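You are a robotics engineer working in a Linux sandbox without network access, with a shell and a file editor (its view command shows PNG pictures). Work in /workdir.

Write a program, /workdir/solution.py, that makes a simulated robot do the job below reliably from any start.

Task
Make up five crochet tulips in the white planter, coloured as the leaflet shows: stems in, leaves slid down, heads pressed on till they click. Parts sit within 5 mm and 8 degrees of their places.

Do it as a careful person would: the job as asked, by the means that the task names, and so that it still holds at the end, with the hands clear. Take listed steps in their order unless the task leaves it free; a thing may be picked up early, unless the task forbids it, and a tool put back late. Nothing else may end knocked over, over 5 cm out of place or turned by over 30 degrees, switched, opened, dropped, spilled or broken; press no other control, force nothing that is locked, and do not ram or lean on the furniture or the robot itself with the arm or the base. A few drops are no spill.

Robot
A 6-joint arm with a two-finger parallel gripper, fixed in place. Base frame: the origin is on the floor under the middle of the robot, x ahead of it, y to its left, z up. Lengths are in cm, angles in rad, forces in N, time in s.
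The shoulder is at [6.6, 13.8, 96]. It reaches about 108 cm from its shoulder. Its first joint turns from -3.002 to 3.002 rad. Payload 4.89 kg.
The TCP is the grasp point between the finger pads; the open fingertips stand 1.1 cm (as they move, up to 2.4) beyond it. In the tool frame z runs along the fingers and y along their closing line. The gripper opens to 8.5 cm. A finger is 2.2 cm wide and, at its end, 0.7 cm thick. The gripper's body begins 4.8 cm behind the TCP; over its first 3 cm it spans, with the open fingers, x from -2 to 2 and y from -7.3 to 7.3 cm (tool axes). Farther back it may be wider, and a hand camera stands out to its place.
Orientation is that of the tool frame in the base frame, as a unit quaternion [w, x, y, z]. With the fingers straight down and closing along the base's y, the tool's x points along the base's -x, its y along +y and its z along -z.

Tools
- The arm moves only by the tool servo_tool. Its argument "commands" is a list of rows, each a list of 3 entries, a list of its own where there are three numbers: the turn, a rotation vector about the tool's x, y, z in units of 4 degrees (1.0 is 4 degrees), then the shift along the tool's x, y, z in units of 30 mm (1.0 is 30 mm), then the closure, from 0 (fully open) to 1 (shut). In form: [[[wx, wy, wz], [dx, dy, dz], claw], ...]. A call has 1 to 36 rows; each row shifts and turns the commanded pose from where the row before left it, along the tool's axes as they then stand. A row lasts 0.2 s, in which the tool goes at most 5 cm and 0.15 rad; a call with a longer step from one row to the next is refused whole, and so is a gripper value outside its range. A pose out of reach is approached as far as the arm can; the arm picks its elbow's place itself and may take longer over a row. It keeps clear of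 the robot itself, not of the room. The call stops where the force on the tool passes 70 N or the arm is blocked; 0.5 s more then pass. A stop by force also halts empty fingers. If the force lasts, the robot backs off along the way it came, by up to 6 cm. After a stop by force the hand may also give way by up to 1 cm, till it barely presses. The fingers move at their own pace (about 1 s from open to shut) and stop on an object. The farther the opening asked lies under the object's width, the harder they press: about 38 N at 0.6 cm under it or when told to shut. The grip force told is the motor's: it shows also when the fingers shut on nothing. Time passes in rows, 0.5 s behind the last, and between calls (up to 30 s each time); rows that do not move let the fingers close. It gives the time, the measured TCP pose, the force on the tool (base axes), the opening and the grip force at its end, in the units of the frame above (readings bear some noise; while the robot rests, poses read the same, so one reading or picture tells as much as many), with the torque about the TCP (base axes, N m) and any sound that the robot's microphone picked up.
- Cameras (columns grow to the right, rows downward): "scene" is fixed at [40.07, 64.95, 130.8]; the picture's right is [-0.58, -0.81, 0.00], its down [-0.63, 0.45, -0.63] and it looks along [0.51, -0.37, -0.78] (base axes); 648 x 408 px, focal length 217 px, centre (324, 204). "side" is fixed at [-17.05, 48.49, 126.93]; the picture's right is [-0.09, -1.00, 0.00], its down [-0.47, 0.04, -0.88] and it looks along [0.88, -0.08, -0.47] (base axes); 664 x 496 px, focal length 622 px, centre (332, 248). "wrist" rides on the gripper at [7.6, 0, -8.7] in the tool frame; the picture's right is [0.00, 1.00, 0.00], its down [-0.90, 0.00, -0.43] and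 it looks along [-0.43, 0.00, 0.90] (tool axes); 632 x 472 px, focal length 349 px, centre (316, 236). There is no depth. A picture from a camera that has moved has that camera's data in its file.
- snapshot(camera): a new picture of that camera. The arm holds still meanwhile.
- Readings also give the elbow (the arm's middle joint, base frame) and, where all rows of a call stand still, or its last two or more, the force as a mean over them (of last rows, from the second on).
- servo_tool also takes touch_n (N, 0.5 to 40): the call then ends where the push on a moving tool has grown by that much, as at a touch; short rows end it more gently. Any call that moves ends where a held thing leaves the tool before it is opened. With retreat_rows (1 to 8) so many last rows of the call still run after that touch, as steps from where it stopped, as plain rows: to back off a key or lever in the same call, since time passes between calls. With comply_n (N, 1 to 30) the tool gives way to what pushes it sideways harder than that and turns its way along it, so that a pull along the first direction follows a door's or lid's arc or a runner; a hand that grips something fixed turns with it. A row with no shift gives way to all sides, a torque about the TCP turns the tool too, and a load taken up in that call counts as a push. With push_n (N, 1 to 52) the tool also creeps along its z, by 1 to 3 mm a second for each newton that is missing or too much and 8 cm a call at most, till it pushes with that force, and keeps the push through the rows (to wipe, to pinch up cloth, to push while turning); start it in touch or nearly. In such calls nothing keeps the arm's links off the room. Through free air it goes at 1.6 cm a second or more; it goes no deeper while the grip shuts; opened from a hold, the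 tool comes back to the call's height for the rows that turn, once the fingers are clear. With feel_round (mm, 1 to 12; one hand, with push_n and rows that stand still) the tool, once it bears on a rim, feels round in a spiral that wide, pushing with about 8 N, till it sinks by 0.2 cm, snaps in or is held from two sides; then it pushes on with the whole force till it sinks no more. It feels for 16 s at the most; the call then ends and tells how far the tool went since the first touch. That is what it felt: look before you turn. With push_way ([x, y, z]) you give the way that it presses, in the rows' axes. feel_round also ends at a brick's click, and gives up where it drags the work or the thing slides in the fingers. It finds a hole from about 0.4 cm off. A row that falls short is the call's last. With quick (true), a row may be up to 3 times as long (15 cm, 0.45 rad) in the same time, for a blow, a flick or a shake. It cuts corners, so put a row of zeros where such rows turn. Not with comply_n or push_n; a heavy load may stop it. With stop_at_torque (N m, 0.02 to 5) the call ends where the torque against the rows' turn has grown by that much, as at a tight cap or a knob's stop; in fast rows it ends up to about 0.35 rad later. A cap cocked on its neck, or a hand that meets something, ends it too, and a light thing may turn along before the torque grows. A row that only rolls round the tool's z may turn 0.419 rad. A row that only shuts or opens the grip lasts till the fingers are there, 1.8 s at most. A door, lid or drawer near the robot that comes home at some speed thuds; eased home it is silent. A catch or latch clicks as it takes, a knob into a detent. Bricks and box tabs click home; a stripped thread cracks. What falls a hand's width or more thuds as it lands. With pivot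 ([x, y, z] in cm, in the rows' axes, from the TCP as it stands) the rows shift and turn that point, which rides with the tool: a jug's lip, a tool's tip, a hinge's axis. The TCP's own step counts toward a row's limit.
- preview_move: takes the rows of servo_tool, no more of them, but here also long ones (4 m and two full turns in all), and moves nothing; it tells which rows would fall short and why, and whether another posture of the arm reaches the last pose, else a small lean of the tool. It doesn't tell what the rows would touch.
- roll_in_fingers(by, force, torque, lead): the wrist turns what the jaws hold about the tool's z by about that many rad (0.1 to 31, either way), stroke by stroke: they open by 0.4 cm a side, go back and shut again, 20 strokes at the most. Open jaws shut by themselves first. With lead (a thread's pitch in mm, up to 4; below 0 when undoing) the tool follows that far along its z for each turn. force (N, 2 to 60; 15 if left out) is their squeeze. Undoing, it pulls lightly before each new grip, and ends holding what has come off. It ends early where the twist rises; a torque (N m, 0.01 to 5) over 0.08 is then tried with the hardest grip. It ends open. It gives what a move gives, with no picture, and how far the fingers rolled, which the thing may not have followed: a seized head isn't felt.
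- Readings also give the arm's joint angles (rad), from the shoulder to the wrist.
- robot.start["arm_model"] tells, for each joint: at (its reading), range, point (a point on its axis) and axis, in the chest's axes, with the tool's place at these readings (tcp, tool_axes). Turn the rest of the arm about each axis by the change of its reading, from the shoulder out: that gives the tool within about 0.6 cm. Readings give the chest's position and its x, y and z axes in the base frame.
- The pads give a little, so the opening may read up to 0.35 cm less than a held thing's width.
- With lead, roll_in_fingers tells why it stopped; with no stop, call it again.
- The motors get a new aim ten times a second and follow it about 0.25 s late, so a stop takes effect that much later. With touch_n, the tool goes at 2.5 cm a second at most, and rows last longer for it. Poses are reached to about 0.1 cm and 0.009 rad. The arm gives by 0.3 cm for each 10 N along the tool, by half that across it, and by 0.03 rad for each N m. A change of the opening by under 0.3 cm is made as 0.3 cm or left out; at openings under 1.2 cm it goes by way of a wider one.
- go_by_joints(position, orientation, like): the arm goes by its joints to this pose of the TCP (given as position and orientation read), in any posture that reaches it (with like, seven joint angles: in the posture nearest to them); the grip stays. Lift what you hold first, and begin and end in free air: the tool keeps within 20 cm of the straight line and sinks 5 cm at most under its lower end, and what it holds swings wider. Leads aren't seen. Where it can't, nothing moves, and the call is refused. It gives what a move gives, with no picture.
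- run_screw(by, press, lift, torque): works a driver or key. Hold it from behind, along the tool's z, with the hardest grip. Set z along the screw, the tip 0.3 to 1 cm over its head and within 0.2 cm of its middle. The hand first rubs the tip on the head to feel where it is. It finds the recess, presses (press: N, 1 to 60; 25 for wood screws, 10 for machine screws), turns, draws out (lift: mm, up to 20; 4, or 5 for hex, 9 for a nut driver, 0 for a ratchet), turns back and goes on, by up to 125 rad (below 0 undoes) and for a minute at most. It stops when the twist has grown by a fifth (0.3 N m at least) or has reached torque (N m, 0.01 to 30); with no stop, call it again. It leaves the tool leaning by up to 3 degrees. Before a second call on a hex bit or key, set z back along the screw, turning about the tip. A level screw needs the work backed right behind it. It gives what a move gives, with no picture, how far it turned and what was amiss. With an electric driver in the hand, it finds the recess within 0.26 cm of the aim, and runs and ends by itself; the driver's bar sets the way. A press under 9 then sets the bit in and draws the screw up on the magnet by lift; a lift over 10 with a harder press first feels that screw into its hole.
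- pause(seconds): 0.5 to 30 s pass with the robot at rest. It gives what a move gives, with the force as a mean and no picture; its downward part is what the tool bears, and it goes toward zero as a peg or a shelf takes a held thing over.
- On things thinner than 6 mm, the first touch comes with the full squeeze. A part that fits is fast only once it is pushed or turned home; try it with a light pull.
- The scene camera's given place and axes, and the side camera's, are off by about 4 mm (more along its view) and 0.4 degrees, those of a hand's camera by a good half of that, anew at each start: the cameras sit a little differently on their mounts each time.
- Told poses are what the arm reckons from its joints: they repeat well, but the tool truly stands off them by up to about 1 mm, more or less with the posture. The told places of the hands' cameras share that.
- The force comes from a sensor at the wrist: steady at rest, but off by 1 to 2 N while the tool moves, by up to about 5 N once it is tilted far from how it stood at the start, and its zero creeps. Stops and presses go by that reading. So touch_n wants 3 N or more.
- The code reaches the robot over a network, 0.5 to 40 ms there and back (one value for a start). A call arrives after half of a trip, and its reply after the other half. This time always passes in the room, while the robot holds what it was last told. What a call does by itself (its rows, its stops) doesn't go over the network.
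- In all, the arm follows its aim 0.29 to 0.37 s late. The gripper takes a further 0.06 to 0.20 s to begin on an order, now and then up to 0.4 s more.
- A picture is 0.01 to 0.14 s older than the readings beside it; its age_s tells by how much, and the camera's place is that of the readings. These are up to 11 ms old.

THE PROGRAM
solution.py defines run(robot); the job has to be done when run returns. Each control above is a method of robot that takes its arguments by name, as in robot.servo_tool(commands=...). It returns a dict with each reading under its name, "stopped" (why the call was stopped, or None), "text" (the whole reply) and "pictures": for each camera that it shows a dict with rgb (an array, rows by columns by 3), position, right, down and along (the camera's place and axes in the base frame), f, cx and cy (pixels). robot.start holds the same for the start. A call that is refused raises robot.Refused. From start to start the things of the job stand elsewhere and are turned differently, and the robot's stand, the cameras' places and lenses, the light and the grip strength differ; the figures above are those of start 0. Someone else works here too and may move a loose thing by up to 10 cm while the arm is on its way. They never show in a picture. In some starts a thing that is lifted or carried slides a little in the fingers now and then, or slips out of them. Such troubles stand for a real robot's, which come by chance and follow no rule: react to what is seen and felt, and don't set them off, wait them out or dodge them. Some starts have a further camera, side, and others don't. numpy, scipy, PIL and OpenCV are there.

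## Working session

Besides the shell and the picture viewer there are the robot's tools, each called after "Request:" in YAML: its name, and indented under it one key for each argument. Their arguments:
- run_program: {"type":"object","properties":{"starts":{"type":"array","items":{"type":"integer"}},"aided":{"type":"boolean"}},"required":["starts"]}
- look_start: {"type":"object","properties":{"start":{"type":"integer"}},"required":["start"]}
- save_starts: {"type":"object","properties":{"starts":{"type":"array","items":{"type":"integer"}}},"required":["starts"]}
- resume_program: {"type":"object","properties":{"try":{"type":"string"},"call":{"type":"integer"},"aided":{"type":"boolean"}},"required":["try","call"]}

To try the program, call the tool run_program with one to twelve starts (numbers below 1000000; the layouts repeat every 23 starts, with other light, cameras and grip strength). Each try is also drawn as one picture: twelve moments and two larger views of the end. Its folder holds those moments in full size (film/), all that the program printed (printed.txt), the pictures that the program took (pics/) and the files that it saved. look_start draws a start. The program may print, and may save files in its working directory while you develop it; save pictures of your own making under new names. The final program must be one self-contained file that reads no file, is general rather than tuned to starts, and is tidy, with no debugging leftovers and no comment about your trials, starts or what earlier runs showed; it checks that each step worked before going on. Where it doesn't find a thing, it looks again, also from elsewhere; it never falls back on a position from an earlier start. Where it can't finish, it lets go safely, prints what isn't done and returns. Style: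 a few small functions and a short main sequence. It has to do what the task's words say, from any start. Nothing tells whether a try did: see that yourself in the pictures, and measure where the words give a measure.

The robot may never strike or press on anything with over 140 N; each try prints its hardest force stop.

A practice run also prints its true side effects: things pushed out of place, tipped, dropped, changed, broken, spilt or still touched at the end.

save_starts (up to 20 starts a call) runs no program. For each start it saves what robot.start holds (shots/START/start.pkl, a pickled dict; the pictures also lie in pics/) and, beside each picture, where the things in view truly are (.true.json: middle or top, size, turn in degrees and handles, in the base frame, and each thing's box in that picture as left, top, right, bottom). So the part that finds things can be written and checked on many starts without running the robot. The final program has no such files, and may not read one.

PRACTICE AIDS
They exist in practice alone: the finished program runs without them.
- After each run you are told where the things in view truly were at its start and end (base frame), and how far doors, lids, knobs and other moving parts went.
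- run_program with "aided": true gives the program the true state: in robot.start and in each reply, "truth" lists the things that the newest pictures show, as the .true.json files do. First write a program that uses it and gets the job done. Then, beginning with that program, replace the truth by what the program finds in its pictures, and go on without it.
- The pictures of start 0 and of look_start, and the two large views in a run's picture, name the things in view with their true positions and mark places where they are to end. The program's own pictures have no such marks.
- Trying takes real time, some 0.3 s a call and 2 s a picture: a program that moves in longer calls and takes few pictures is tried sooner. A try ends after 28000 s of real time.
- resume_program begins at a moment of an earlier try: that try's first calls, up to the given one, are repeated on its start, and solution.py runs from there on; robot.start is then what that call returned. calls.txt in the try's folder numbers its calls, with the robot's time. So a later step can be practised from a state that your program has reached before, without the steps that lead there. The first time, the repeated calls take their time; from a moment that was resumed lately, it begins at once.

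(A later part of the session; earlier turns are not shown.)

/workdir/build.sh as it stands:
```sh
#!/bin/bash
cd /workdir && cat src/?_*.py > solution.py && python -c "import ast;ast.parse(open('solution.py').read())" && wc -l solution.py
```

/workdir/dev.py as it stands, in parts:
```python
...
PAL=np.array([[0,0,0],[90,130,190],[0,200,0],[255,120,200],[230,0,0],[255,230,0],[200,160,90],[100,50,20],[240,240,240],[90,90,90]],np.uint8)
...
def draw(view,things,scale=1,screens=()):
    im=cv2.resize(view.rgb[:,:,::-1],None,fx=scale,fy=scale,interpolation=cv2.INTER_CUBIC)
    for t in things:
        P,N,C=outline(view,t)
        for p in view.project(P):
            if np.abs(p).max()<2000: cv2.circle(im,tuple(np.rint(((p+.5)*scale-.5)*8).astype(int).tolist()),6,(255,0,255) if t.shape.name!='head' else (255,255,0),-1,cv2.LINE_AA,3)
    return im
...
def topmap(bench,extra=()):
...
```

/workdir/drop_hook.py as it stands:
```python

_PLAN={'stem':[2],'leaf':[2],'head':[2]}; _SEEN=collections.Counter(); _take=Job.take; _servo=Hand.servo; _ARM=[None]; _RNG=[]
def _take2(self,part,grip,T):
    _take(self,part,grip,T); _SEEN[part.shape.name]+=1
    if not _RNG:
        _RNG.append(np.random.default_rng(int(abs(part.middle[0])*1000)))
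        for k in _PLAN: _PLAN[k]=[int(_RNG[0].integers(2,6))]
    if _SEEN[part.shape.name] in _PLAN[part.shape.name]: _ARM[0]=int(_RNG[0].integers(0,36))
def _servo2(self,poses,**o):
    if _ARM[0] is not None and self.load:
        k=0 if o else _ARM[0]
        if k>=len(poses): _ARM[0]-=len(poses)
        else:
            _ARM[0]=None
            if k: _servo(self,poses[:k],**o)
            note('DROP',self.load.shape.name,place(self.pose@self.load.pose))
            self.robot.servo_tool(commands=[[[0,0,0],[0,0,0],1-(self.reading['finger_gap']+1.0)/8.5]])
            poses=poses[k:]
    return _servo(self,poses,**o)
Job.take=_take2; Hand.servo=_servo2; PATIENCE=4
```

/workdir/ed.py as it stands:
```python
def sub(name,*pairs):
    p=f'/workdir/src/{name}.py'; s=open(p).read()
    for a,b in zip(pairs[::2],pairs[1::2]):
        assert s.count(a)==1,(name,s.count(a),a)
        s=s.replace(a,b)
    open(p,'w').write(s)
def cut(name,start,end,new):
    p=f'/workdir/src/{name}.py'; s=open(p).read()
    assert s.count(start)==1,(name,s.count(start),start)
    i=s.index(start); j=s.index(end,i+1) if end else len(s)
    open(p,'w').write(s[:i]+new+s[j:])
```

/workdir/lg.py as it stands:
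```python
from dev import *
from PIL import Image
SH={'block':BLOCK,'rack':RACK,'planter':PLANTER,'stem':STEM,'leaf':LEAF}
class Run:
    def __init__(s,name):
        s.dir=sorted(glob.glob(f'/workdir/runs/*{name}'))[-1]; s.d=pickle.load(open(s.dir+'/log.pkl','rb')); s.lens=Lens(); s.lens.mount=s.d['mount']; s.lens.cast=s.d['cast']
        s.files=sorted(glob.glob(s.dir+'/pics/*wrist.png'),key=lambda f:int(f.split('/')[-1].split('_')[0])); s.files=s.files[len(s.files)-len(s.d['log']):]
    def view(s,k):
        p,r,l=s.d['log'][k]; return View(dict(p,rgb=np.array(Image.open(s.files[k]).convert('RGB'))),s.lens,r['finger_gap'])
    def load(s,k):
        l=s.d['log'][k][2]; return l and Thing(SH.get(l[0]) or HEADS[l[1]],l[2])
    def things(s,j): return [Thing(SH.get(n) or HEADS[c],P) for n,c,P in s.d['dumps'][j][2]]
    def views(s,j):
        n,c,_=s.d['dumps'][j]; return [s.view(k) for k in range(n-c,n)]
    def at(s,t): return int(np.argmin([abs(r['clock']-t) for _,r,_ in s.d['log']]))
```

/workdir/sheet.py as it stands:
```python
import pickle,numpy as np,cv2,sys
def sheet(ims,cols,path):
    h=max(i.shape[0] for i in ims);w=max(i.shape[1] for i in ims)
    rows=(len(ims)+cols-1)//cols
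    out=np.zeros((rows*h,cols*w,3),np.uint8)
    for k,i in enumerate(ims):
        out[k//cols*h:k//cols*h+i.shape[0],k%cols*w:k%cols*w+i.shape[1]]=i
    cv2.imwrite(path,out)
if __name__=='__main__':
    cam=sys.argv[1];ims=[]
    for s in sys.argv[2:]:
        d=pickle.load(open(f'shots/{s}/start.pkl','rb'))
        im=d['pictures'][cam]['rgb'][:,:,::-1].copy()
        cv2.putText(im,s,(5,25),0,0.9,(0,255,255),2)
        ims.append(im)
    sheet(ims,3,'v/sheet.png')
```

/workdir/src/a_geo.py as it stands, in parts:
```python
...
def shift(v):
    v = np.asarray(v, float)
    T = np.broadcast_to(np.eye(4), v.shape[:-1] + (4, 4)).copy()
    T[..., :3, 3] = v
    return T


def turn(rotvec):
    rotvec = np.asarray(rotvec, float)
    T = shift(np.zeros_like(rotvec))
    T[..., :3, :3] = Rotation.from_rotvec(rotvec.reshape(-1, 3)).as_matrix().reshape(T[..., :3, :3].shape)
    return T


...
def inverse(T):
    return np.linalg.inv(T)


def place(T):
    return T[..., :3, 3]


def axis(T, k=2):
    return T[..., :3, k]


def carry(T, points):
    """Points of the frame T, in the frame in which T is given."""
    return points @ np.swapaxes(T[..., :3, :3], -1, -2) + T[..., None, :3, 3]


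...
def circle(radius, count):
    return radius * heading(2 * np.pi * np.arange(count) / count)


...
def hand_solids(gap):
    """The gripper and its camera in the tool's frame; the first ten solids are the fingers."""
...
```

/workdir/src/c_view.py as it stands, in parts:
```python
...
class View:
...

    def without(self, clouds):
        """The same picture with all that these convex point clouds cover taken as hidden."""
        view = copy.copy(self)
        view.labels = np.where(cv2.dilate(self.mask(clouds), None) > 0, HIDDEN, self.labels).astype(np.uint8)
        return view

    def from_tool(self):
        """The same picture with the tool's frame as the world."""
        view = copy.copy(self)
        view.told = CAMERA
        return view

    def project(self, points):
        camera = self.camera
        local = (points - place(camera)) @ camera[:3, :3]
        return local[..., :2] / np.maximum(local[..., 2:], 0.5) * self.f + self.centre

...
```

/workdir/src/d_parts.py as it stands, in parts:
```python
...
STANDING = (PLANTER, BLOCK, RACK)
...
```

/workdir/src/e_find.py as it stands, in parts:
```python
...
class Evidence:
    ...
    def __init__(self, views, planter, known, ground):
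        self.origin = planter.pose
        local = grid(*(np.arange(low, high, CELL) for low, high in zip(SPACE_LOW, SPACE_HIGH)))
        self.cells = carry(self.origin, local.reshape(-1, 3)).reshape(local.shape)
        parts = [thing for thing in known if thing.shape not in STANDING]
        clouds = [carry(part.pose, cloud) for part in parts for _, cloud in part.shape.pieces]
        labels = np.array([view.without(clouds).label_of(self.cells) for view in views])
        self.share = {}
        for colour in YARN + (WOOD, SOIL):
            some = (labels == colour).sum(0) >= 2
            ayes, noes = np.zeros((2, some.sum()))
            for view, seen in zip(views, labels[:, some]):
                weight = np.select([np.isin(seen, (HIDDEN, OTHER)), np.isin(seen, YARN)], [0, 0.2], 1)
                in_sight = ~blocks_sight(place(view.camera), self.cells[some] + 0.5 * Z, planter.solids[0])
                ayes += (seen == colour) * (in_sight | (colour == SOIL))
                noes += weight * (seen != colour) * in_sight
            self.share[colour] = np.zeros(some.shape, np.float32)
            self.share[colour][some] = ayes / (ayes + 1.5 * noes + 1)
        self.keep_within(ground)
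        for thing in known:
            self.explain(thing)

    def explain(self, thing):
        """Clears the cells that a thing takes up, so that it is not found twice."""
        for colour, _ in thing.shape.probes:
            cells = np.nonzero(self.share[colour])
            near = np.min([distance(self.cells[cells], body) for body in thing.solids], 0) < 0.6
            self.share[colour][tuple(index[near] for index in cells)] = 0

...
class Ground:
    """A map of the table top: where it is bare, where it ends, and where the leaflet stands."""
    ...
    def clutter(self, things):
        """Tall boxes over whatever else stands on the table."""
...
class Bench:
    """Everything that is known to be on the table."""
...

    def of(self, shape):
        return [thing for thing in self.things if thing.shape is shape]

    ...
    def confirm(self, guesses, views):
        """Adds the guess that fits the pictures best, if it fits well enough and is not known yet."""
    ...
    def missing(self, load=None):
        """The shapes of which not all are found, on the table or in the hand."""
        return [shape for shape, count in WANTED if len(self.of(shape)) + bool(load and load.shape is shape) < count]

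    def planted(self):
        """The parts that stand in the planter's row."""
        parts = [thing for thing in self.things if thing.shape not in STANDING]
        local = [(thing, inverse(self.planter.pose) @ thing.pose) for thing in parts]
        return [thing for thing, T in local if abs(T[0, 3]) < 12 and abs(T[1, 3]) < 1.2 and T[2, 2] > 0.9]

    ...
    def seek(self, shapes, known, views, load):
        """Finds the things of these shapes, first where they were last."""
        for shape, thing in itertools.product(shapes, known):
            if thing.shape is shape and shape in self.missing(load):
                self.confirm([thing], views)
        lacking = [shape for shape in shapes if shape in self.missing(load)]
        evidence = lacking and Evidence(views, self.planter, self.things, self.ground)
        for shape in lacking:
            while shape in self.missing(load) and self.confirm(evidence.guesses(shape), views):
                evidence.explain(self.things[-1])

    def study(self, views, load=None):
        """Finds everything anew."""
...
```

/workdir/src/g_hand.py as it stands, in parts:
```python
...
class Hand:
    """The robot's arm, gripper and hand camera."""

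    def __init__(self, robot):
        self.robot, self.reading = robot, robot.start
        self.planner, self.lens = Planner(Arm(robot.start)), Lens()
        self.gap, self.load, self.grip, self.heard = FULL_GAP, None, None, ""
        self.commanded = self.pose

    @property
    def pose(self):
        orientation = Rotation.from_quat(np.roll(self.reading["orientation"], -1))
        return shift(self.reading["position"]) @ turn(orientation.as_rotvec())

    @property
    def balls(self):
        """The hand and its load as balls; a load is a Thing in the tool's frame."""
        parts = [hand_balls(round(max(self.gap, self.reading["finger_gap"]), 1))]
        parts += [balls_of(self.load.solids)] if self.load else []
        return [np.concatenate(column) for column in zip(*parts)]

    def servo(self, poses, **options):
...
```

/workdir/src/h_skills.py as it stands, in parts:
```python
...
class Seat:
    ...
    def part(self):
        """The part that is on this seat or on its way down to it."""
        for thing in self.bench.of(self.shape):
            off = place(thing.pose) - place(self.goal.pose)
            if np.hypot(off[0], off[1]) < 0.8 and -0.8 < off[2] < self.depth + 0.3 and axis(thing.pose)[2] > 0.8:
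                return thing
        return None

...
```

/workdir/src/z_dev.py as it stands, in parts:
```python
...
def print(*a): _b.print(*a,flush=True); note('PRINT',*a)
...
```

View /workdir/v/sheet.png

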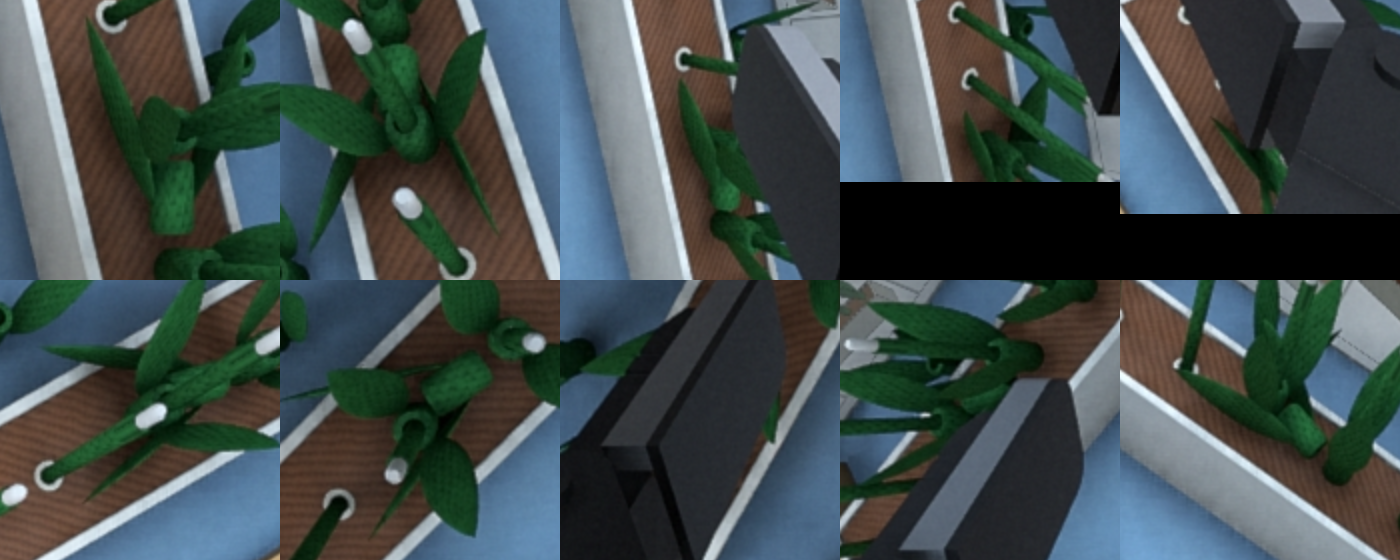

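```bash
cd /workdir; export OMP_NUM_THREADS=1 OPENBLAS_NUM_THREADS=1; cat > e5.py <<'EOF'
from ed import *
sub('c_view','''    def without(self, clouds):
        """The same picture with all that these convex point clouds cover taken as hidden."""
        view = copy.copy(self)
''','''    def without(self, parts):
        """The same picture with all that these parts cover taken as hidden."""
        view, clouds = copy.copy(self), [carry(part.pose, cloud) for part in parts for _, cloud in part.shape.pieces]
''')
sub('e_find','''        clouds = [carry(part.pose, cloud) for part in parts for _, cloud in part.shape.pieces]
        labels = np.array([view.without(clouds)''','''        labels = np.array([view.without(parts)''',
'''    def of(self, shape):''','''    @property
    def parts(self):
        return [thing for thing in self.things if thing.shape not in STANDING]

    def of(self, shape):''',
'''        parts = [thing for thing in self.things if thing.shape not in STANDING]
        local = [(thing, inverse(self.planter.pose) @ thing.pose) for thing in parts]''',
'''        local = [(thing, inverse(self.planter.pose) @ thing.pose) for thing in self.parts]''',
'''        """Finds the things of these shapes, first where they were last."""''',
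'''        """Finds the things of these shapes: where they were last, then elsewhere, then among the known parts."""''',
'''            while shape in self.missing(load) and self.confirm(evidence.guesses(shape), views):
                evidence.explain(self.things[-1])''',
'''            while shape in self.missing(load):
                guesses = list(evidence.guesses(shape))
                found = self.confirm(guesses, views) or self.confirm(guesses, [v.without(self.parts) for v in views])
                if not found:
                    break
                evidence.explain(found)''')
EOF
python e5.py; cat > t21.py <<'EOF'
from lg import *
import dev; dev.note=lambda *a:None
for name,j in eval(sys.argv[1]):
    R=Run(name); th=R.things(max(j-1,0)); b=Bench(th[0]); b.things=th if j else th[:1]; V=R.views(j); t=time.time(); b.study(V); ref=R.things(j)
    new=[(x.shape.name,np.round(x.middle,1).tolist(),round(x.share,2)) for x in b.things if not any(a.shape is x.shape and np.linalg.norm(a.middle-x.middle)<.3 for a in ref)]
    print(name,j,len(b.things),len(ref),f'{time.time()-t:.0f}s',new,flush=True)
EOF
python t21.py "[('035_start301',3),('035_start301',0),('035_start304',0),('035_start304',1),('035_start304',2),('035_start300',0),('035_start300',1),('035_start300',5),('035_start302',0)]"; ./build.sh
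```

```text
035_start301 3 19 18 8s [('leaf', [49.7, -72.9, 80.2], np.float64(0.73))]
035_start301 0 19 19 10s []
035_start304 0 18 18 7s []
035_start304 1 18 18 5s []
035_start304 2 18 18 4s []
035_start300 0 19 19 8s []
035_start300 1 18 18 7s []
035_start300 5 18 18 8s []
035_start302 0 19 19 7s []
1924 solution.py
```

```bash
cd /workdir; ./build.sh; cat drop_hook.py >> solution.py; cat > ev.sh <<'EOF'
#!/bin/bash
# key events of a run's starts
for d in /workdir/runs/$1_start*; do echo "== $(basename $d)"; grep -E "SHIFT|PRINT|MEND|inway|slid|DROP|END|PLACE" $d/notes.txt | awk '/^PLACE/{printf "%s%s ",substr($2,1,1),$3; next}{print ""; printf "  %s ", substr($0,1,110)}END{print ""}' | sed 's/PRINT Looking again://'; done
EOF
chmod +x ev.sh
```

```text
1924 solution.py
```

Request:
run_program:
  starts: [415,409,400,401,402,403]

```text
start 415: the program ran to its end; ended at 1297 s after 673 calls; force stops 0; side effects: none; picture: runs/036_start415/film.png
truly, at the start (base frame, cm): white planter middle [69.5, -60.5, 76.7], turned -90.0 degrees; tulip stem middle [65.6, -32.8, 81.5], turned 177.0 degrees; leaf pair middle [55.4, -62.2, 79.5], turned 2.0 degrees; tulip stem middle [65.3, -38.0, 81.5], turned 177.0 degrees; leaf pair middle [61.9, -71.0, 76.1], turned -51.0 degrees; tulip stem middle [70.8, -33.1, 81.5], turned 177.0 degrees; leaf pair middle [57.8, -84.1, 79.5], turned -74.0 degrees; tulip stem middle [70.5, -38.3, 81.5], turned 177.0 degrees; leaf pair middle [51.0, -83.3, 78.1], turned 140.0 degrees; tulip stem middle [75.8, -36.0, 81.5], turned 177.0 degrees; leaf pair middle [67.3, -83.4, 78.1], turned 56.0 degrees; pink tulip head middle [53.3, -26.8, 75.8], turned 163.0 degrees; yellow tulip head middle [62.6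, -25.2, 75.8], turned 115.0 degrees; red tulip head middle [77.3, -58.1, 75.8], turned 7.0 degrees; yellow tulip head middle [56.6, -47.1, 77.2], turned 154.0 degrees; pink tulip head middle [51.4, -35.5, 75.8], turned 126.0 degrees
truly, at the end (base frame, cm): white planter middle [69.6, -60.5, 76.7], turned -90.0 degrees; tulip stem middle [69.6, -60.4, 82.7], turned 116.0 degrees; leaf pair middle [69.5, -50.1, 83.3], turned 1.0 degrees; tulip stem middle [69.6, -70.9, 82.7], turned 137.0 degrees; leaf pair middle [69.5, -55.3, 83.3], turned -6.0 degrees; tulip stem middle [69.6, -55.3, 82.7], turned 176.0 degrees; leaf pair middle [69.6, -60.4, 83.3], turned -1.0 degrees; tulip stem middle [69.6, -50.1, 82.7], turned -162.0 degrees; leaf pair middle [69.7, -70.9, 83.3], turned 179.0 degrees; tulip stem middle [69.6, -65.8, 82.7], turned 79.0 degrees; leaf pair middle [69.6, -65.7, 83.3], turned 179.0 degrees; pink tulip head middle [69.6, -71.0, 91.1], turned -176.0 degrees; yellow tulip head middle [69.6, -65.8, 91.1], turned -102.0 degrees; red tulip head middle [69.6, -60.4, 91.1], turned 74.0 degrees; yellow tulip head middle [69.6, -55.3, 91.1], turned 139.0 degrees; pink tulip head middle [69.6, -50.1, 91.1], turned 112.0 degrees
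Looking again: the part has slipped out of the fingers
Looking again: the part has slipped out of the fingers
Looking again: the leaf has been moved
Looking again: a head is not where it was
Looking again: the part has slipped out of the fingers

start 409: the program ran to its end; ended at 1290 s after 693 calls; force stops 1, the hardest at 84 N; side effects: none; picture: runs/036_start409/film.png
truly, at the start (base frame, cm): white planter middle [64.5, -60.5, 76.7], turned -90.0 degrees; tulip stem middle [61.4, -36.3, 81.5], turned 178.0 degrees; leaf pair middle [44.5, -63.3, 78.1], turned 65.0 degrees; tulip stem middle [61.2, -41.5, 81.5], turned 178.0 degrees; leaf pair middle [63.0, -80.7, 78.1], turned -162.0 degrees; tulip stem middle [66.6, -36.5, 81.5], turned 178.0 degrees; leaf pair middle [59.9, -77.8, 76.1], turned 81.0 degrees; tulip stem middle [66.4, -41.7, 81.5], turned 178.0 degrees; leaf pair middle [70.6, -59.7, 78.1], turned 90.0 degrees; tulip stem middle [71.7, -39.3, 81.5], turned 178.0 degrees; leaf pair middle [48.1, -80.7, 78.1], turned 30.0 degrees; pink tulip head middle [63.6, -26.9, 75.8], turned 165.0 degrees; yellow tulip head middle [52.5, -54.6, 77.8], turned -180.0 degrees; red tulip head middle [56.8, -41.6, 75.8], turned 10.0 degrees; yellow tulip head middle [54.5, -28.2, 75.8], turned 109.0 degrees; pink tulip head middle [46.5, -49.2, 75.8], turned 59.0 degrees
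truly, at the end (base frame, cm): white planter middle [64.5, -60.5, 76.7], turned -90.0 degrees; tulip stem middle [64.5, -55.3, 82.7], turned 164.0 degrees; leaf pair middle [64.5, -70.9, 83.3], turned -1.0 degrees; tulip stem middle [64.5, -50.1, 82.7], turned -163.0 degrees; leaf pair middle [64.5, -65.7, 83.3], turned 180.0 degrees; tulip stem middle [64.4, -60.6, 82.7], turned -165.0 degrees; leaf pair middle [64.5, -50.1, 83.3], turned -1.0 degrees; tulip stem middle [64.5, -65.7, 82.7], turned 116.0 degrees; leaf pair middle [64.6, -55.4, 83.3], turned 178.0 degrees; tulip stem middle [64.5, -70.8, 82.7], turned 94.0 degrees; leaf pair middle [64.5, -60.5, 83.3], turned -1.0 degrees; pink tulip head middle [64.5, -70.8, 91.1], turned -155.0 degrees; yellow tulip head middle [64.5, -65.7, 91.1], turned -6.0 degrees; red tulip head middle [64.4, -60.6, 91.1], turned 71.0 degrees; yellow tulip head middle [64.5, -55.3, 91.1], turned 150.0 degrees; pink tulip head middle [64.5, -50.0, 91.1], turned -121.0 degrees
Looking again: the part has slipped out of the fingers
Looking again: the hand met something on its way
Looking again: the part has slipped out of the fingers

start 400: the program ran to its end; ended at 1302 s after 529 calls; force stops 0; side effects: tu bud2 on the floor; picture: runs/036_start400/film.png
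truly, at the start (base frame, cm): white planter middle [59.5, -65.5, 76.7], turned -90.0 degrees; tulip stem middle [54.7, -42.3, 81.5], turned -176.0 degrees; leaf pair middle [40.7, -47.3, 78.1], turned -89.0 degrees; tulip stem middle [55.1, -47.5, 81.5], turned -176.0 degrees; leaf pair middle [41.5, -74.2, 78.1], turned 37.0 degrees; tulip stem middle [59.9, -41.9, 81.5], turned -176.0 degrees; leaf pair middle [41.7, -56.2, 78.1], turned -84.0 degrees; tulip stem middle [60.3, -47.1, 81.5], turned -176.0 degrees; leaf pair middle [55.2, -93.0, 78.1], turned -162.0 degrees; tulip stem middle [65.3, -44.1, 81.5], turned -176.0 degrees; leaf pair middle [43.0, -91.0, 78.1], turned -129.0 degrees; pink tulip head middle [67.0, -61.2, 75.8], turned -158.0 degrees; yellow tulip head middle [55.0, -31.4, 75.8], turned 141.0 degrees; red tulip head middle [53.0, -63.6, 75.8], turned -48.0 degrees; yellow tulip head middle [47.9, -45.8, 77.2], turned 98.0 degrees; pink tulip head middle [72.1, -39.0, 75.8], turned -178.0 degrees
truly, at the end (base frame, cm): white planter middle [59.6, -65.5, 76.7], turned -90.0 degrees; tulip stem middle [59.8, -65.3, 82.7], turned -135.0 degrees; leaf pair middle [59.7, -65.4, 83.3], turned -179.0 degrees; tulip stem middle [59.5, -70.8, 82.7], turned 137.0 degrees; leaf pair middle [59.5, -70.8, 83.3], turned 0.0 degrees; tulip stem middle [59.5, -60.4, 82.7], turned 168.0 degrees; leaf pair middle [59.7, -75.8, 83.3], turned -178.0 degrees; tulip stem middle [59.6, -55.1, 82.7], turned -153.0 degrees; leaf pair middle [59.5, -55.0, 83.3], turned -180.0 degrees; tulip stem middle [59.6, -75.8, 82.7], turned 162.0 degrees; leaf pair middle [59.5, -60.4, 83.3], turned -1.0 degrees; pink tulip head middle [65.9, -30.5, 75.8], turned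 -54.0 degrees; yellow tulip head middle [55.0, -31.4, 75.8], turned 141.0 degrees; red tulip head middle [9.5, -58.6, 1.8], turned -162.0 degrees; yellow tulip head middle [47.9, -45.6, 77.2], turned 96.0 degrees; pink tulip head middle [72.1, -39.0, 75.8], turned -178.0 degrees
Looking again: the part has slipped out of the fingers
Looking again: the part has slipped out of the fingers
Looking again: a head is missing
Looking again: a head is missing
Looking again: a head is missing
Not done: the head of tulip 3, the head of tulip 2, the head of tulip 4, the head of tulip 1, the head of tulip 5

start 401: the program ran to its end; ended at 1305 s after 641 calls; force stops 0; side effects: none; picture: runs/036_start401/film.png
truly, at the start (base frame, cm): white planter middle [58.6, -55.8, 76.7], turned -89.0 degrees; tulip stem middle [59.2, -31.1, 81.5], turned 175.0 degrees; leaf pair middle [43.1, -49.9, 75.8], turned -2.0 degrees; tulip stem middle [58.7, -36.3, 81.5], turned 175.0 degrees; leaf pair middle [48.4, -83.4, 78.1], turned 179.0 degrees; tulip stem middle [64.4, -31.6, 81.5], turned 175.0 degrees; leaf pair middle [66.3, -58.6, 78.1], turned 80.0 degrees; tulip stem middle [63.9, -36.8, 81.5], turned 175.0 degrees; leaf pair middle [45.2, -63.7, 79.5], turned -44.0 degrees; tulip stem middle [69.3, -34.6, 81.5], turned 175.0 degrees; leaf pair middle [55.4, -74.5, 78.1], turned -21.0 degrees; pink tulip head middle [41.0, -31.4, 75.8], turned -24.0 degrees; yellow tulip head middle [59.4, -23.9, 75.8], turned 177.0 degrees; red tulip head middle [43.6, -20.0, 75.8], turned -148.0 degrees; yellow tulip head middle [49.4, -41.7, 77.2], turned 145.0 degrees; pink tulip head middle [69.4, -49.6, 75.8], turned -35.0 degrees
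truly, at the end (base frame, cm): white planter middle [58.6, -55.8, 76.7], turned -89.0 degrees; tulip stem middle [58.6, -50.6, 82.7], turned 177.0 degrees; leaf pair middle [58.5, -45.5, 83.3], turned -177.0 degrees; tulip stem middle [58.5, -45.4, 82.7], turned -144.0 degrees; leaf pair middle [58.7, -66.2, 83.3], turned 180.0 degrees; tulip stem middle [58.7, -60.9, 82.7], turned 170.0 degrees; leaf pair middle [58.6, -50.7, 83.3], turned -179.0 degrees; tulip stem middle [58.6, -55.9, 82.7], turned -162.0 degrees; leaf pair middle [58.6, -55.9, 83.3], turned -1.0 degrees; tulip stem middle [58.7, -66.2, 82.7], turned 152.0 degrees; leaf pair middle [58.7, -61.0, 83.3], turned -179.0 degrees; pink tulip head middle [58.7, -66.2, 91.1], turned 39.0 degrees; yellow tulip head middle [58.8, -60.8, 91.1], turned -144.0 degrees; red tulip head middle [58.6, -55.9, 91.1], turned 158.0 degrees; yellow tulip head middle [58.7, -50.7, 91.1], turned 177.0 degrees; pink tulip head middle [58.5, -45.4, 91.1], turned 101.0 degrees
Looking again: the part has slipped out of the fingers
Looking again: the part has slipped out of the fingers
Looking again: the leaf has not stayed where it was put
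Looking again: the part has slipped out of the fingers
Looking again: the fingers missed the head

start 402: the program ran to its end; ended at 1293 s after 666 calls; force stops 0; side effects: none; picture: runs/036_start402/film.png
truly, at the start (base frame, cm): white planter middle [50.1, -58.6, 76.7], turned -91.0 degrees; tulip stem middle [45.7, -31.7, 81.5], turned 176.0 degrees; leaf pair middle [31.5, -34.8, 78.1], turned 99.0 degrees; tulip stem middle [45.4, -36.9, 81.5], turned 176.0 degrees; leaf pair middle [57.4, -58.1, 78.1], turned -100.0 degrees; tulip stem middle [50.9, -32.1, 81.5], turned 176.0 degrees; leaf pair middle [31.1, -48.2, 78.1], turned -82.0 degrees; tulip stem middle [50.6, -37.3, 81.5], turned 176.0 degrees; leaf pair middle [35.4, -76.1, 79.5], turned -5.0 degrees; tulip stem middle [55.9, -35.1, 81.5], turned 176.0 degrees; leaf pair middle [40.4, -66.1, 78.1], turned -112.0 degrees; pink tulip head middle [35.9, -27.2, 77.2], turned 136.0 degrees; yellow tulip head middle [48.3, -76.5, 75.8], turned -155.0 degrees; red tulip head middle [42.7, -24.9, 75.8], turned 87.0 degrees; yellow tulip head middle [44.7, -51.2, 75.8], turned -16.0 degrees; pink tulip head middle [37.5, -44.4, 77.8], turned 180.0 degrees
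truly, at the end (base frame, cm): white planter middle [50.1, -58.6, 76.7], turned -91.0 degrees; tulip stem middle [50.3, -53.4, 82.7], turned 151.0 degrees; leaf pair middle [49.9, -68.9, 83.3], turned 178.0 degrees; tulip stem middle [50.4, -48.1, 82.7], turned -132.0 degrees; leaf pair middle [50.2, -53.4, 83.3], turned -2.0 degrees; tulip stem middle [50.1, -63.8, 82.7], turned 174.0 degrees; leaf pair middle [50.1, -63.8, 83.3], turned 0.0 degrees; tulip stem middle [50.1, -58.5, 82.7], turned -165.0 degrees; leaf pair middle [50.1, -58.5, 83.3], turned -2.0 degrees; tulip stem middle [49.8, -68.9, 82.7], turned 150.0 degrees; leaf pair middle [50.4, -48.1, 83.3], turned 178.0 degrees; pink tulip head middle [50.4, -48.1, 91.1], turned 123.0 degrees; yellow tulip head middle [50.3, -53.4, 91.1], turned -107.0 degrees; red tulip head middle [50.1, -58.5, 91.1], turned -123.0 degrees; yellow tulip head middle [50.0, -63.8, 91.1], turned 28.0 degrees; pink tulip head middle [49.8, -68.9, 91.1], turned -120.0 degrees
Looking again: the part has slipped out of the fingers
Looking again: the part has shifted in the fingers
Looking again: the part has slipped out of the fingers
Looking again: the fingers missed the leaf
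Looking again: the fingers missed the leaf
Looking again: the part has slipped out of the fingers

start 403: the program ran to its end; ended at 1103 s after 574 calls; force stops 0; side effects: none; picture: runs/036_start403/film.png
truly, at the start (base frame, cm): white planter middle [49.3, -71.5, 76.7], turned -93.0 degrees; tulip stem middle [47.5, -46.6, 81.5], turned 172.0 degrees; leaf pair middle [36.1, -73.2, 79.5], turned 0.0 degrees; tulip stem middle [46.8, -51.8, 81.5], turned 172.0 degrees; leaf pair middle [36.2, -78.4, 79.5], turned 0.0 degrees; tulip stem middle [52.7, -47.3, 81.5], turned 172.0 degrees; leaf pair middle [50.1, -89.3, 78.1], turned 167.0 degrees; tulip stem middle [52.0, -52.5, 81.5], turned 172.0 degrees; leaf pair middle [31.4, -85.3, 78.1], turned 43.0 degrees; tulip stem middle [57.5, -50.6, 81.5], turned 172.0 degrees; leaf pair middle [40.0, -96.8, 78.1], turned -131.0 degrees; pink tulip head middle [38.2, -39.0, 75.8], turned 152.0 degrees; yellow tulip head middle [47.6, -38.8, 75.8], turned -157.0 degrees; red tulip head middle [31.4, -58.2, 75.8], turned 87.0 degrees; yellow tulip head middle [58.3, -62.5, 75.8], turned 101.0 degrees; pink tulip head middle [38.6, -47.2, 77.2], turned 117.0 degrees
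truly, at the end (base frame, cm): white planter middle [49.4, -71.5, 76.7], turned -93.0 degrees; tulip stem middle [49.7, -66.3, 82.7], turned 124.0 degrees; leaf pair middle [49.4, -71.5, 83.3], turned 176.0 degrees; tulip stem middle [49.9, -61.1, 82.7], turned -167.0 degrees; leaf pair middle [49.2, -76.7, 83.3], turned -3.0 degrees; tulip stem middle [49.5, -71.5, 82.7], turned -156.0 degrees; leaf pair middle [49.9, -61.2, 83.3], turned 180.0 degrees; tulip stem middle [49.2, -76.7, 82.7], turned 104.0 degrees; leaf pair middle [48.9, -81.9, 83.3], turned -4.0 degrees; tulip stem middle [49.0, -81.8, 82.7], turned 125.0 degrees; leaf pair middle [49.6, -66.3, 83.3], turned 176.0 degrees; pink tulip head middle [50.0, -61.2, 91.1], turned 142.0 degrees; yellow tulip head middle [49.2, -76.7, 91.1], turned 159.0 degrees; red tulip head middle [49.4, -71.5, 91.1], turned 146.0 degrees; yellow tulip head middle [49.7, -66.3, 91.1], turned 118.0 degrees; pink tulip head middle [49.0, -81.8, 91.1], turned -156.0 degrees
Looking again: the part has slipped out of the fingers
Looking again: the part has slipped out of the fingers
Looking again: the part has slipped out of the fingers
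```

```bash
cd /workdir; ./ev.sh 036; awk '/STOPPED/{print}' runs/036_start409/notes.txt | cut -c1-700; grep -B12 "met something" runs/036_start409/notes.txt | cut -c1-160 | grep -v row
```

```text
== 036_start400

  SHIFT head [ 67.01 -61.18  75.84] to [ 65.82 -30.34  77.24] 1.33 5 plain 0 0.0 s4 s3 s2 
  DROP stem [ 59.64 -65.61  80.2 ] 
   the part has slipped out of the fingers s1 s0 l4 l3 l2 l1 
  DROP leaf [ 43.75 -89.85  77.32] 
    slid [-0.69 -0.01  1.81] [-0.1  -0.5   0.38] 0.96 l0 h2 
  DROP head [ 48.44 -52.84  82.41] 
   the part has slipped out of the fingers 
   a head is missing 
   a head is missing 
   a head is missing 
  PRINT Not done: the head of tulip 3, the head of tulip 2, the head of tulip 4, the head of tulip 1, the head o 
  END 1302.2 
== 036_start401
s4 s3 s2 s1 s0 
  DROP stem [ 60.33 -39.84  80.77] 
   the part has slipped out of the fingers s0 l4 l3 l2 
  DROP leaf [ 58.63 -55.8   90.78] 
   the part has slipped out of the fingers 
  MEND leaf 2 3 1.5566497622875246 t 509.6 
   the leaf has not stayed where it was put 
  MEND leaf 2 56 4.89247277167402 t 591.6 l1 l0 h2 h3 
  SHIFT head [ 49.38 -41.68  77.14] to [ 61.19 -21.85  77.18] 2.53 3 plain 0 0.0 h1 h4 
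  DROP head [ 51.77 -53.12  90.89] 
   the part has slipped out of the fingers 
  SHIFT head [ 52.88 -50.39  75.82] to [ 61.   -21.92  77.23] 3.05 136 rough 0 0.0 h4 h0 
   the fingers missed the head 
  SHIFT head [ 65.27 -43.27  75.7 ] to [ 60.44 -21.56  77.23] 3.2 153 rough 0 0.0 h0 
  END 1304.8 
== 036_start402

  SHIFT head [ 44.74 -51.28  75.77] to [ 65.81 -26.66  77.22] 2.53 143 rough 0 0.0 s4 s3 s2 s1 
  DROP stem [ 54.72 -53.44  88.72] 
   the part has slipped out of the fingers 
  SHIFT stem [ 54.77 -53.32  78.02] to [ 54.04 -14.58  76.62] 6.27 77 rough 0 0.0 
    slid [ 3.05  0.03 -2.93] [  0.46 176.02  -0.24] 0.88 
   the part has shifted in the fingers s0 l4 l3 
  DROP leaf [ 40.48 -66.01  81.6 ] 
   the part has slipped out of the fingers l3 l2 l1 l0 
   the fingers missed the leaf l0 
   the fingers missed the leaf l0 h2 h3 
  SHIFT head [ 48.23 -76.5   75.83] to [ 65.57 -25.46  76.99] 3.23 1 plain 0 0.0 h1 
  DROP head [ 60.43 -25.88  84.  ] 
   the part has slipped out of the fingers 
  SHIFT head [ 65.09 -29.31  75.76] to [ 65.5  -26.1   77.22] 2.02 5 plain 0 0.0 h1 h4 h0 
  END 1292.5 
== 036_start403
s4 s3 s2 s1 
  DROP stem [ 49.62 -66.32  80.15] 
   the part has slipped out of the fingers s0 l4 l3 l2 l1 l0 
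  DROP leaf [ 51.88 -59.37  99.12] 
   the part has slipped out of the fingers 
  SHIFT leaf [ 52.22 -61.23  80.21] to [ 68.77 -40.12  76.7 ] 2.03 14 plain 0 0.0 
  SHIFT leaf [ 65.48 -43.97  74.81] to [ 55.52 -37.65  79.68] 4.41 14 plain 0 0.0 l0 h2 h3 
  DROP head [ 44.12 -38.81  82.16] 
   the part has slipped out of the fingers h3 
  SHIFT head [ 58.58 -62.4   75.65] to [ 67.83 -43.13  77.13] 2.91 5 plain 0 0.0 h1 h4 h0 
  END 1102.9 
== 036_start409

  SHIFT head [ 56.69 -41.63  75.83] to [ 81.59 -31.91  77.19] 2.33 134 rough 0 0.0 s4 s3 s2 s1 
  DROP stem [ 64.35 -55.33  80.19] 
   the part has slipped out of the fingers s0 
  SHIFT leaf [ 57.16 -78.07  75.25] to [ 53.19 -13.94  77.44] 5.46 12 pinch 0 0.4 
   the hand met something on its way l4 l3 l2 l1 
  DROP leaf [ 64.43 -55.29  90.91] l0 
    slid [-0.5  -0.28  0.36] [-0.75  4.87  4.54] 0.62 
  MEND leaf 0 1 4.702661130897418 t 879.6 h2 h3 h1 h4 
  DROP head [ 56.05 -58.5   90.37] 
   the part has slipped out of the fingers h4 
  SHIFT head [ 57.7  -64.88  76.51] to [ 81.83 -30.74  76.99] 2.38 1 plain 0 0.0 h0 
  END 1290.5 
== 036_start415

  SHIFT head [ 77.41 -58.01  75.73] to [ 71.81 -22.81  77.15] 1.26 7 plain 0 0.0 
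  SHIFT leaf [ 67.38 -83.37  75.31] to [ 80.37 -23.74  81.05] 1.23 3 plain 0 0.0 s4 s3 s2 s1 s0 
  DROP stem [ 64.97 -50.09  84.31] 
   the part has slipped out of the fingers s0 
  SHIFT leaf [ 59.81 -69.25  75.21] to [ 81.5  -14.18  77.74] 3.94 0 pinch 0 0.4 l4 
  DROP leaf [ 67.36 -73.28  91.73] 
   the part has slipped out of the fingers 
  SHIFT leaf [ 68.07 -72.66  80.43] to [ 56.79 -18.86  77.1 ] 5.8 109 rough 0 0.0 
    slid [-0.73  0.01 -0.31] [ -0.81 -22.02   0.77] 0.69 l4 l3 l2 l1 l0 
   the leaf has been moved l0 h2 
   a head is not where it was h2 
  DROP head [ 73.4  -34.81  87.64] 
   the part has slipped out of the fingers 
  SHIFT head [ 77.33 -49.25  75.81] to [ 70.97 -22.88  77.21] 2.58 5 plain 0 0.0 h2 h3 h1 h4 h0 
  END 1297.0 
STOPPED clock: 382.9 | position: [53.46, -14.69, 82.83] | orientation: [-0.198, 0.716, -0.667, 0.057] | wrist_force: [-0.9, 0.6, 5.2] | moment: [-0.2, -0.01, -0.08] | finger_gap: 1.68 | grasp_force: 41.8 | joint angles: [-0.777, 0.258, 0.0, 2.321, 2.688, 1.171, -2.398] | elbow: [14.2, -7.11, 137.1] | joints allow a turn about the tool's z of: [5.411, -0.524] | chest position: [-0.01, -0.04, 96.0] | chest axes: [[1.0, -0.0001, 0.0001], [0.0001, 1.0, 0.0], [-0.0001, 0.0, 1.0]] | stops so far: 1, the hardest at 84 N | stopped in row 5: the force on the tool passed its limit at 84 N (the readings are from after the stop); the commanded pose is now the measured one
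PLACE stem 0 grip 12 [0.27 0.27 0.  ] t 298.4
 look stem [ 61.1  -41.18  82.29] [-0.04  0.    0.  ] [ 0.82 31.  ]
 grasp 0.76 41.6 [ 0.03 -0.08 -0.08] [0.8, -0.1, 0.2]
 load [-0.01  0.01 -0.03] [-0.04 -0.5  -0.01] [ 0.91 89.  ]
 mouth [ 0.01 -0.01  0.01] [ 0.89 24.  ]
 peck [0. 0.] [ 0.02 -0.   -1.44] [0.2, 0.0, 0.2] 
 home [ 0.01 -0.02  0.09] [0.2, 0.1, 0.4] 
 left [ 0.01  0.04 -0.01] [-0.73 -0.14  3.19] [ 0.71 28.  ]
SHIFT leaf [ 57.16 -78.07  75.25] to [ 53.19 -13.94  77.44] 5.46 12 pinch 0 0.4
 look leaf [ 57.16 -78.07  75.25] [0.05 0.01 0.01] [  0.81 118.  ]
 grasp 2.2 42.2 [ 0.08 -0.06  0.24] [0.9, -0.1, -0.2]
STOPPED clock: 382.9 | position: [53.46, -14.69, 82.83] | orientation: [-0.198, 0.716, -0.667, 0.057] | wrist_force: [-0.9, 0.6, 5.2] | moment: [-0.2, -0.01, -0
PRINT Looking again: the hand met something on its way
```

```bash
cd /workdir; export OMP_NUM_THREADS=1 OPENBLAS_NUM_THREADS=1; cat > t22.py <<'EOF'
from lg import *
R=Run('036_start409'); k=R.at(383); print(k,[round(R.d['log'][j][1]['clock']) for j in range(k-2,k+4)])
ims=[]
for j in (k-1,k,k+1,k+3):
    v=R.view(j); L=R.load(j); ims.append(draw(v.from_tool(),[L] if L else [],1)); print(R.d['log'][j][1]['finger_gap'], L and (place(L.pose),axis(L.pose)))
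sheet(ims,2,'v/sheet.png')
EOF
python t22.py; grep -A22 "met something" runs/036_start409/notes.txt | cut -c1-160 | grep -v row; ls runs/036_start409/film
```

```text
46 [340, 355, 392, 396, 400, 403]
2.84 None
1.68 (array([-0.44, -0.03,  2.61]), array([ 0.95, -0.  , -0.3 ]))
1.68 (array([-0.44, -0.03,  2.61]), array([ 0.95, -0.  , -0.3 ]))
1.68 (array([-0.44, -0.03,  2.61]), array([ 0.95, -0.  , -0.3 ]))
PRINT Looking again: the hand met something on its way
 load [ 0.61  0.05 -0.31] [  1.71 -13.08  -0.36] [  0.88 608.  ]
STUDY pic 57 17 things; weakest [0.64 0.7  0.72]
 load [ 0.02 -0.    0.07] [-0.16  0.29  0.17] [  0.81 605.  ]
STUDY pic 68 18 things; weakest [0.66 0.74 0.75]
 load [-0.   -0.    0.03] [-1.9  -2.    0.15] [  0.93 151.  ]
 down [-0.02 -0.04 -0.3 ]
 left [ 0.16 -0.22 -0.11] [-0.01  0.94  0.41] [  0.78 132.  ]
PLACE leaf 4 grip 41 [0.46 0.93 0.08] t 496.7
 look leaf [ 44.4  -63.29  75.38] [ 0.03  0.02 -0.01] [ 0.82 85.  ]
 grasp 0.08 33.4 [-0.07  0.02 -0.08] [-0.9, 1.6, -0.8]
 load [-0.03  0.    0.21] [-0.65 -0.94  0.14] [  0.97 219.  ]
 mouth [-0.   -0.03  0.07] [ 0.82 57.  ]
00_0s.png
01_48s.png
02_98s.png
03_141s.png
04_204s.png
05_292s.png
06_419s.png
07_587s.png
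08_810s.png
09_948s.png
10_1111s.png
11_1290s.png
```

View /workdir/v/sheet.png

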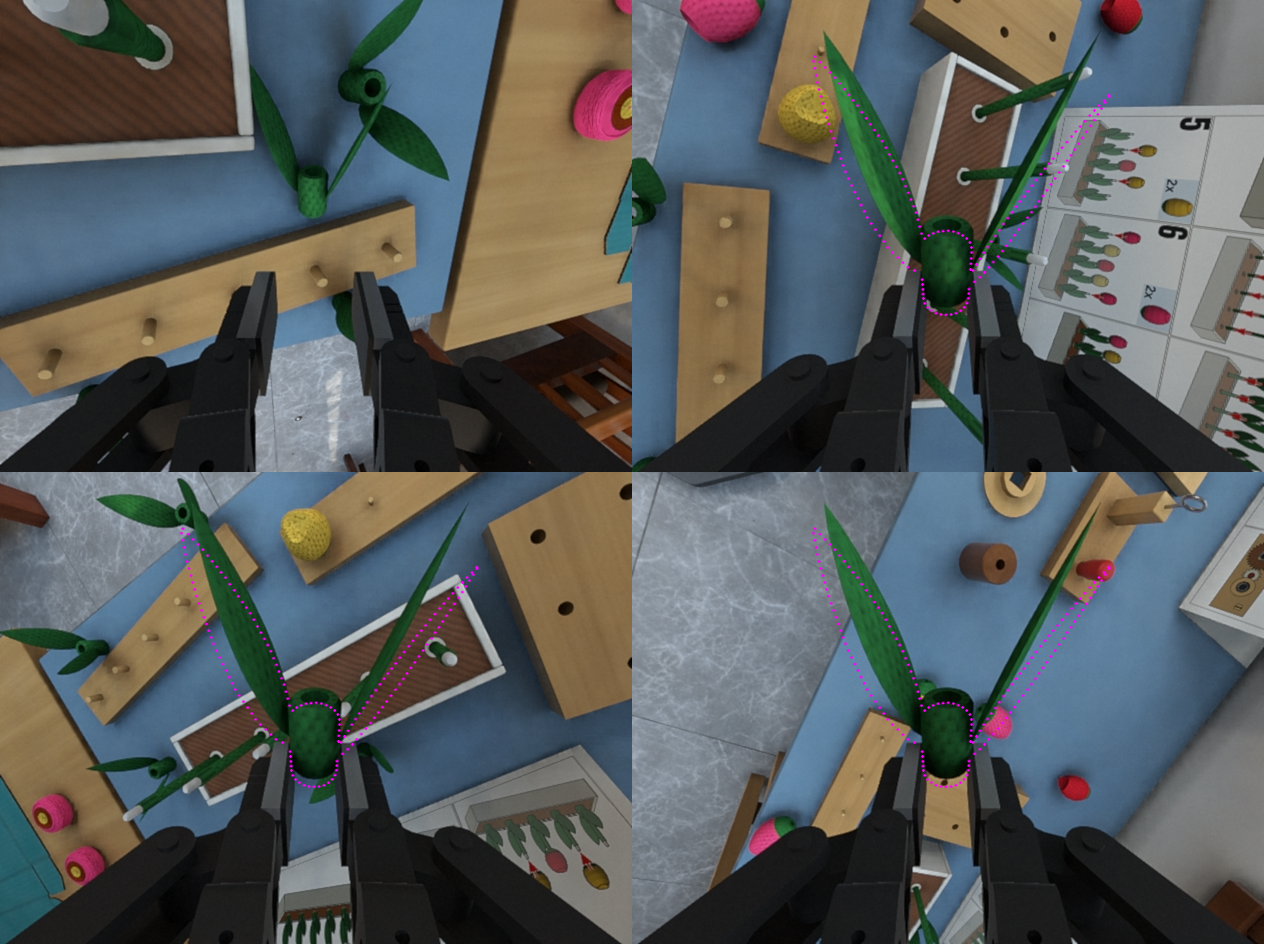

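```bash
cd /workdir; export OMP_NUM_THREADS=1 OPENBLAS_NUM_THREADS=1; cat > t23.py <<'EOF'
from lg import *
R=Run('036_start409'); ims=[]
T=shift([53.46,-14.69,82.83])@turn(Rotation.from_quat([0.716,-0.667,0.057,-0.198]).as_rotvec())
for j in (0,1):
    th=R.things(j); b=Bench(th[0]); b.things=th; V=R.views(j); b.ground=Ground(V,b.planter); b.fixed=b.ground.walls+b.ground.clutter(th)
    g=b.ground
    im=topmap(b,[(T@a,h,r) for a,h,r in hand_solids(1.7)]); st=g.strange.T[::-1][30:230]; im[st,1]+=60
    ims.append(cv2.resize(im,None,fx=2.1,fy=2.1,interpolation=0)[:420,:630])
    print([ (np.round(place(x[0])).tolist(),np.round(x[1],1).tolist()) for x in b.fixed[2:]])
for v in R.views(0)[3:5]:
    ims.append(draw(v,[],1)[:420,:630]); u=v.project(np.array([53.2,-13.9,74.])).astype(int); cv2.circle(ims[-1],tuple(u.tolist()),8,(0,0,255),2)
sheet(ims,2,'v/sheet.png')
EOF
python t23.py
```

```text
[([53.0, -6.0, 79.0], [1.2, 2.2, 5.0]), ([63.0, -8.0, 79.0], [1.2, 2.6, 5.0])]
[([53.0, -6.0, 79.0], [1.4, 2.2, 5.0]), ([63.0, -9.0, 79.0], [1.2, 2.8, 5.0])]
```

View /workdir/v/sheet.png

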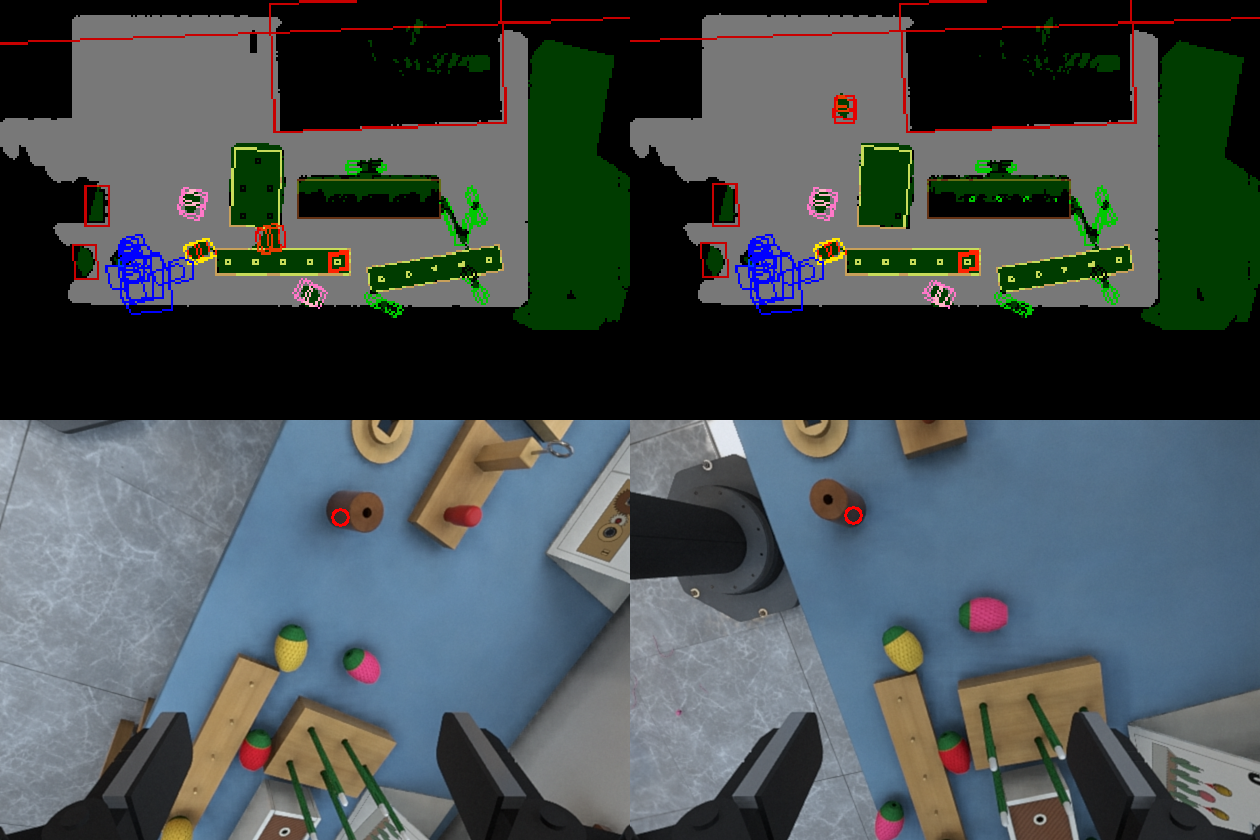

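```bash
cd /workdir; export OMP_NUM_THREADS=1 OPENBLAS_NUM_THREADS=1; cat > t24.py <<'EOF'
from lg import *
R=Run('036_start409'); ims=[]
for v in R.views(0)[2:6]:
    ims.append(PAL[v.labels][:,:,::-1].copy()); u=v.project(np.array([53.2,-13.9,74.])).astype(int); cv2.circle(ims[-1],tuple(u.tolist()),8,(0,0,255),2)
sheet(ims,2,'v/sheet.png')
EOF
python t24.py
```

```text
(no output)
```

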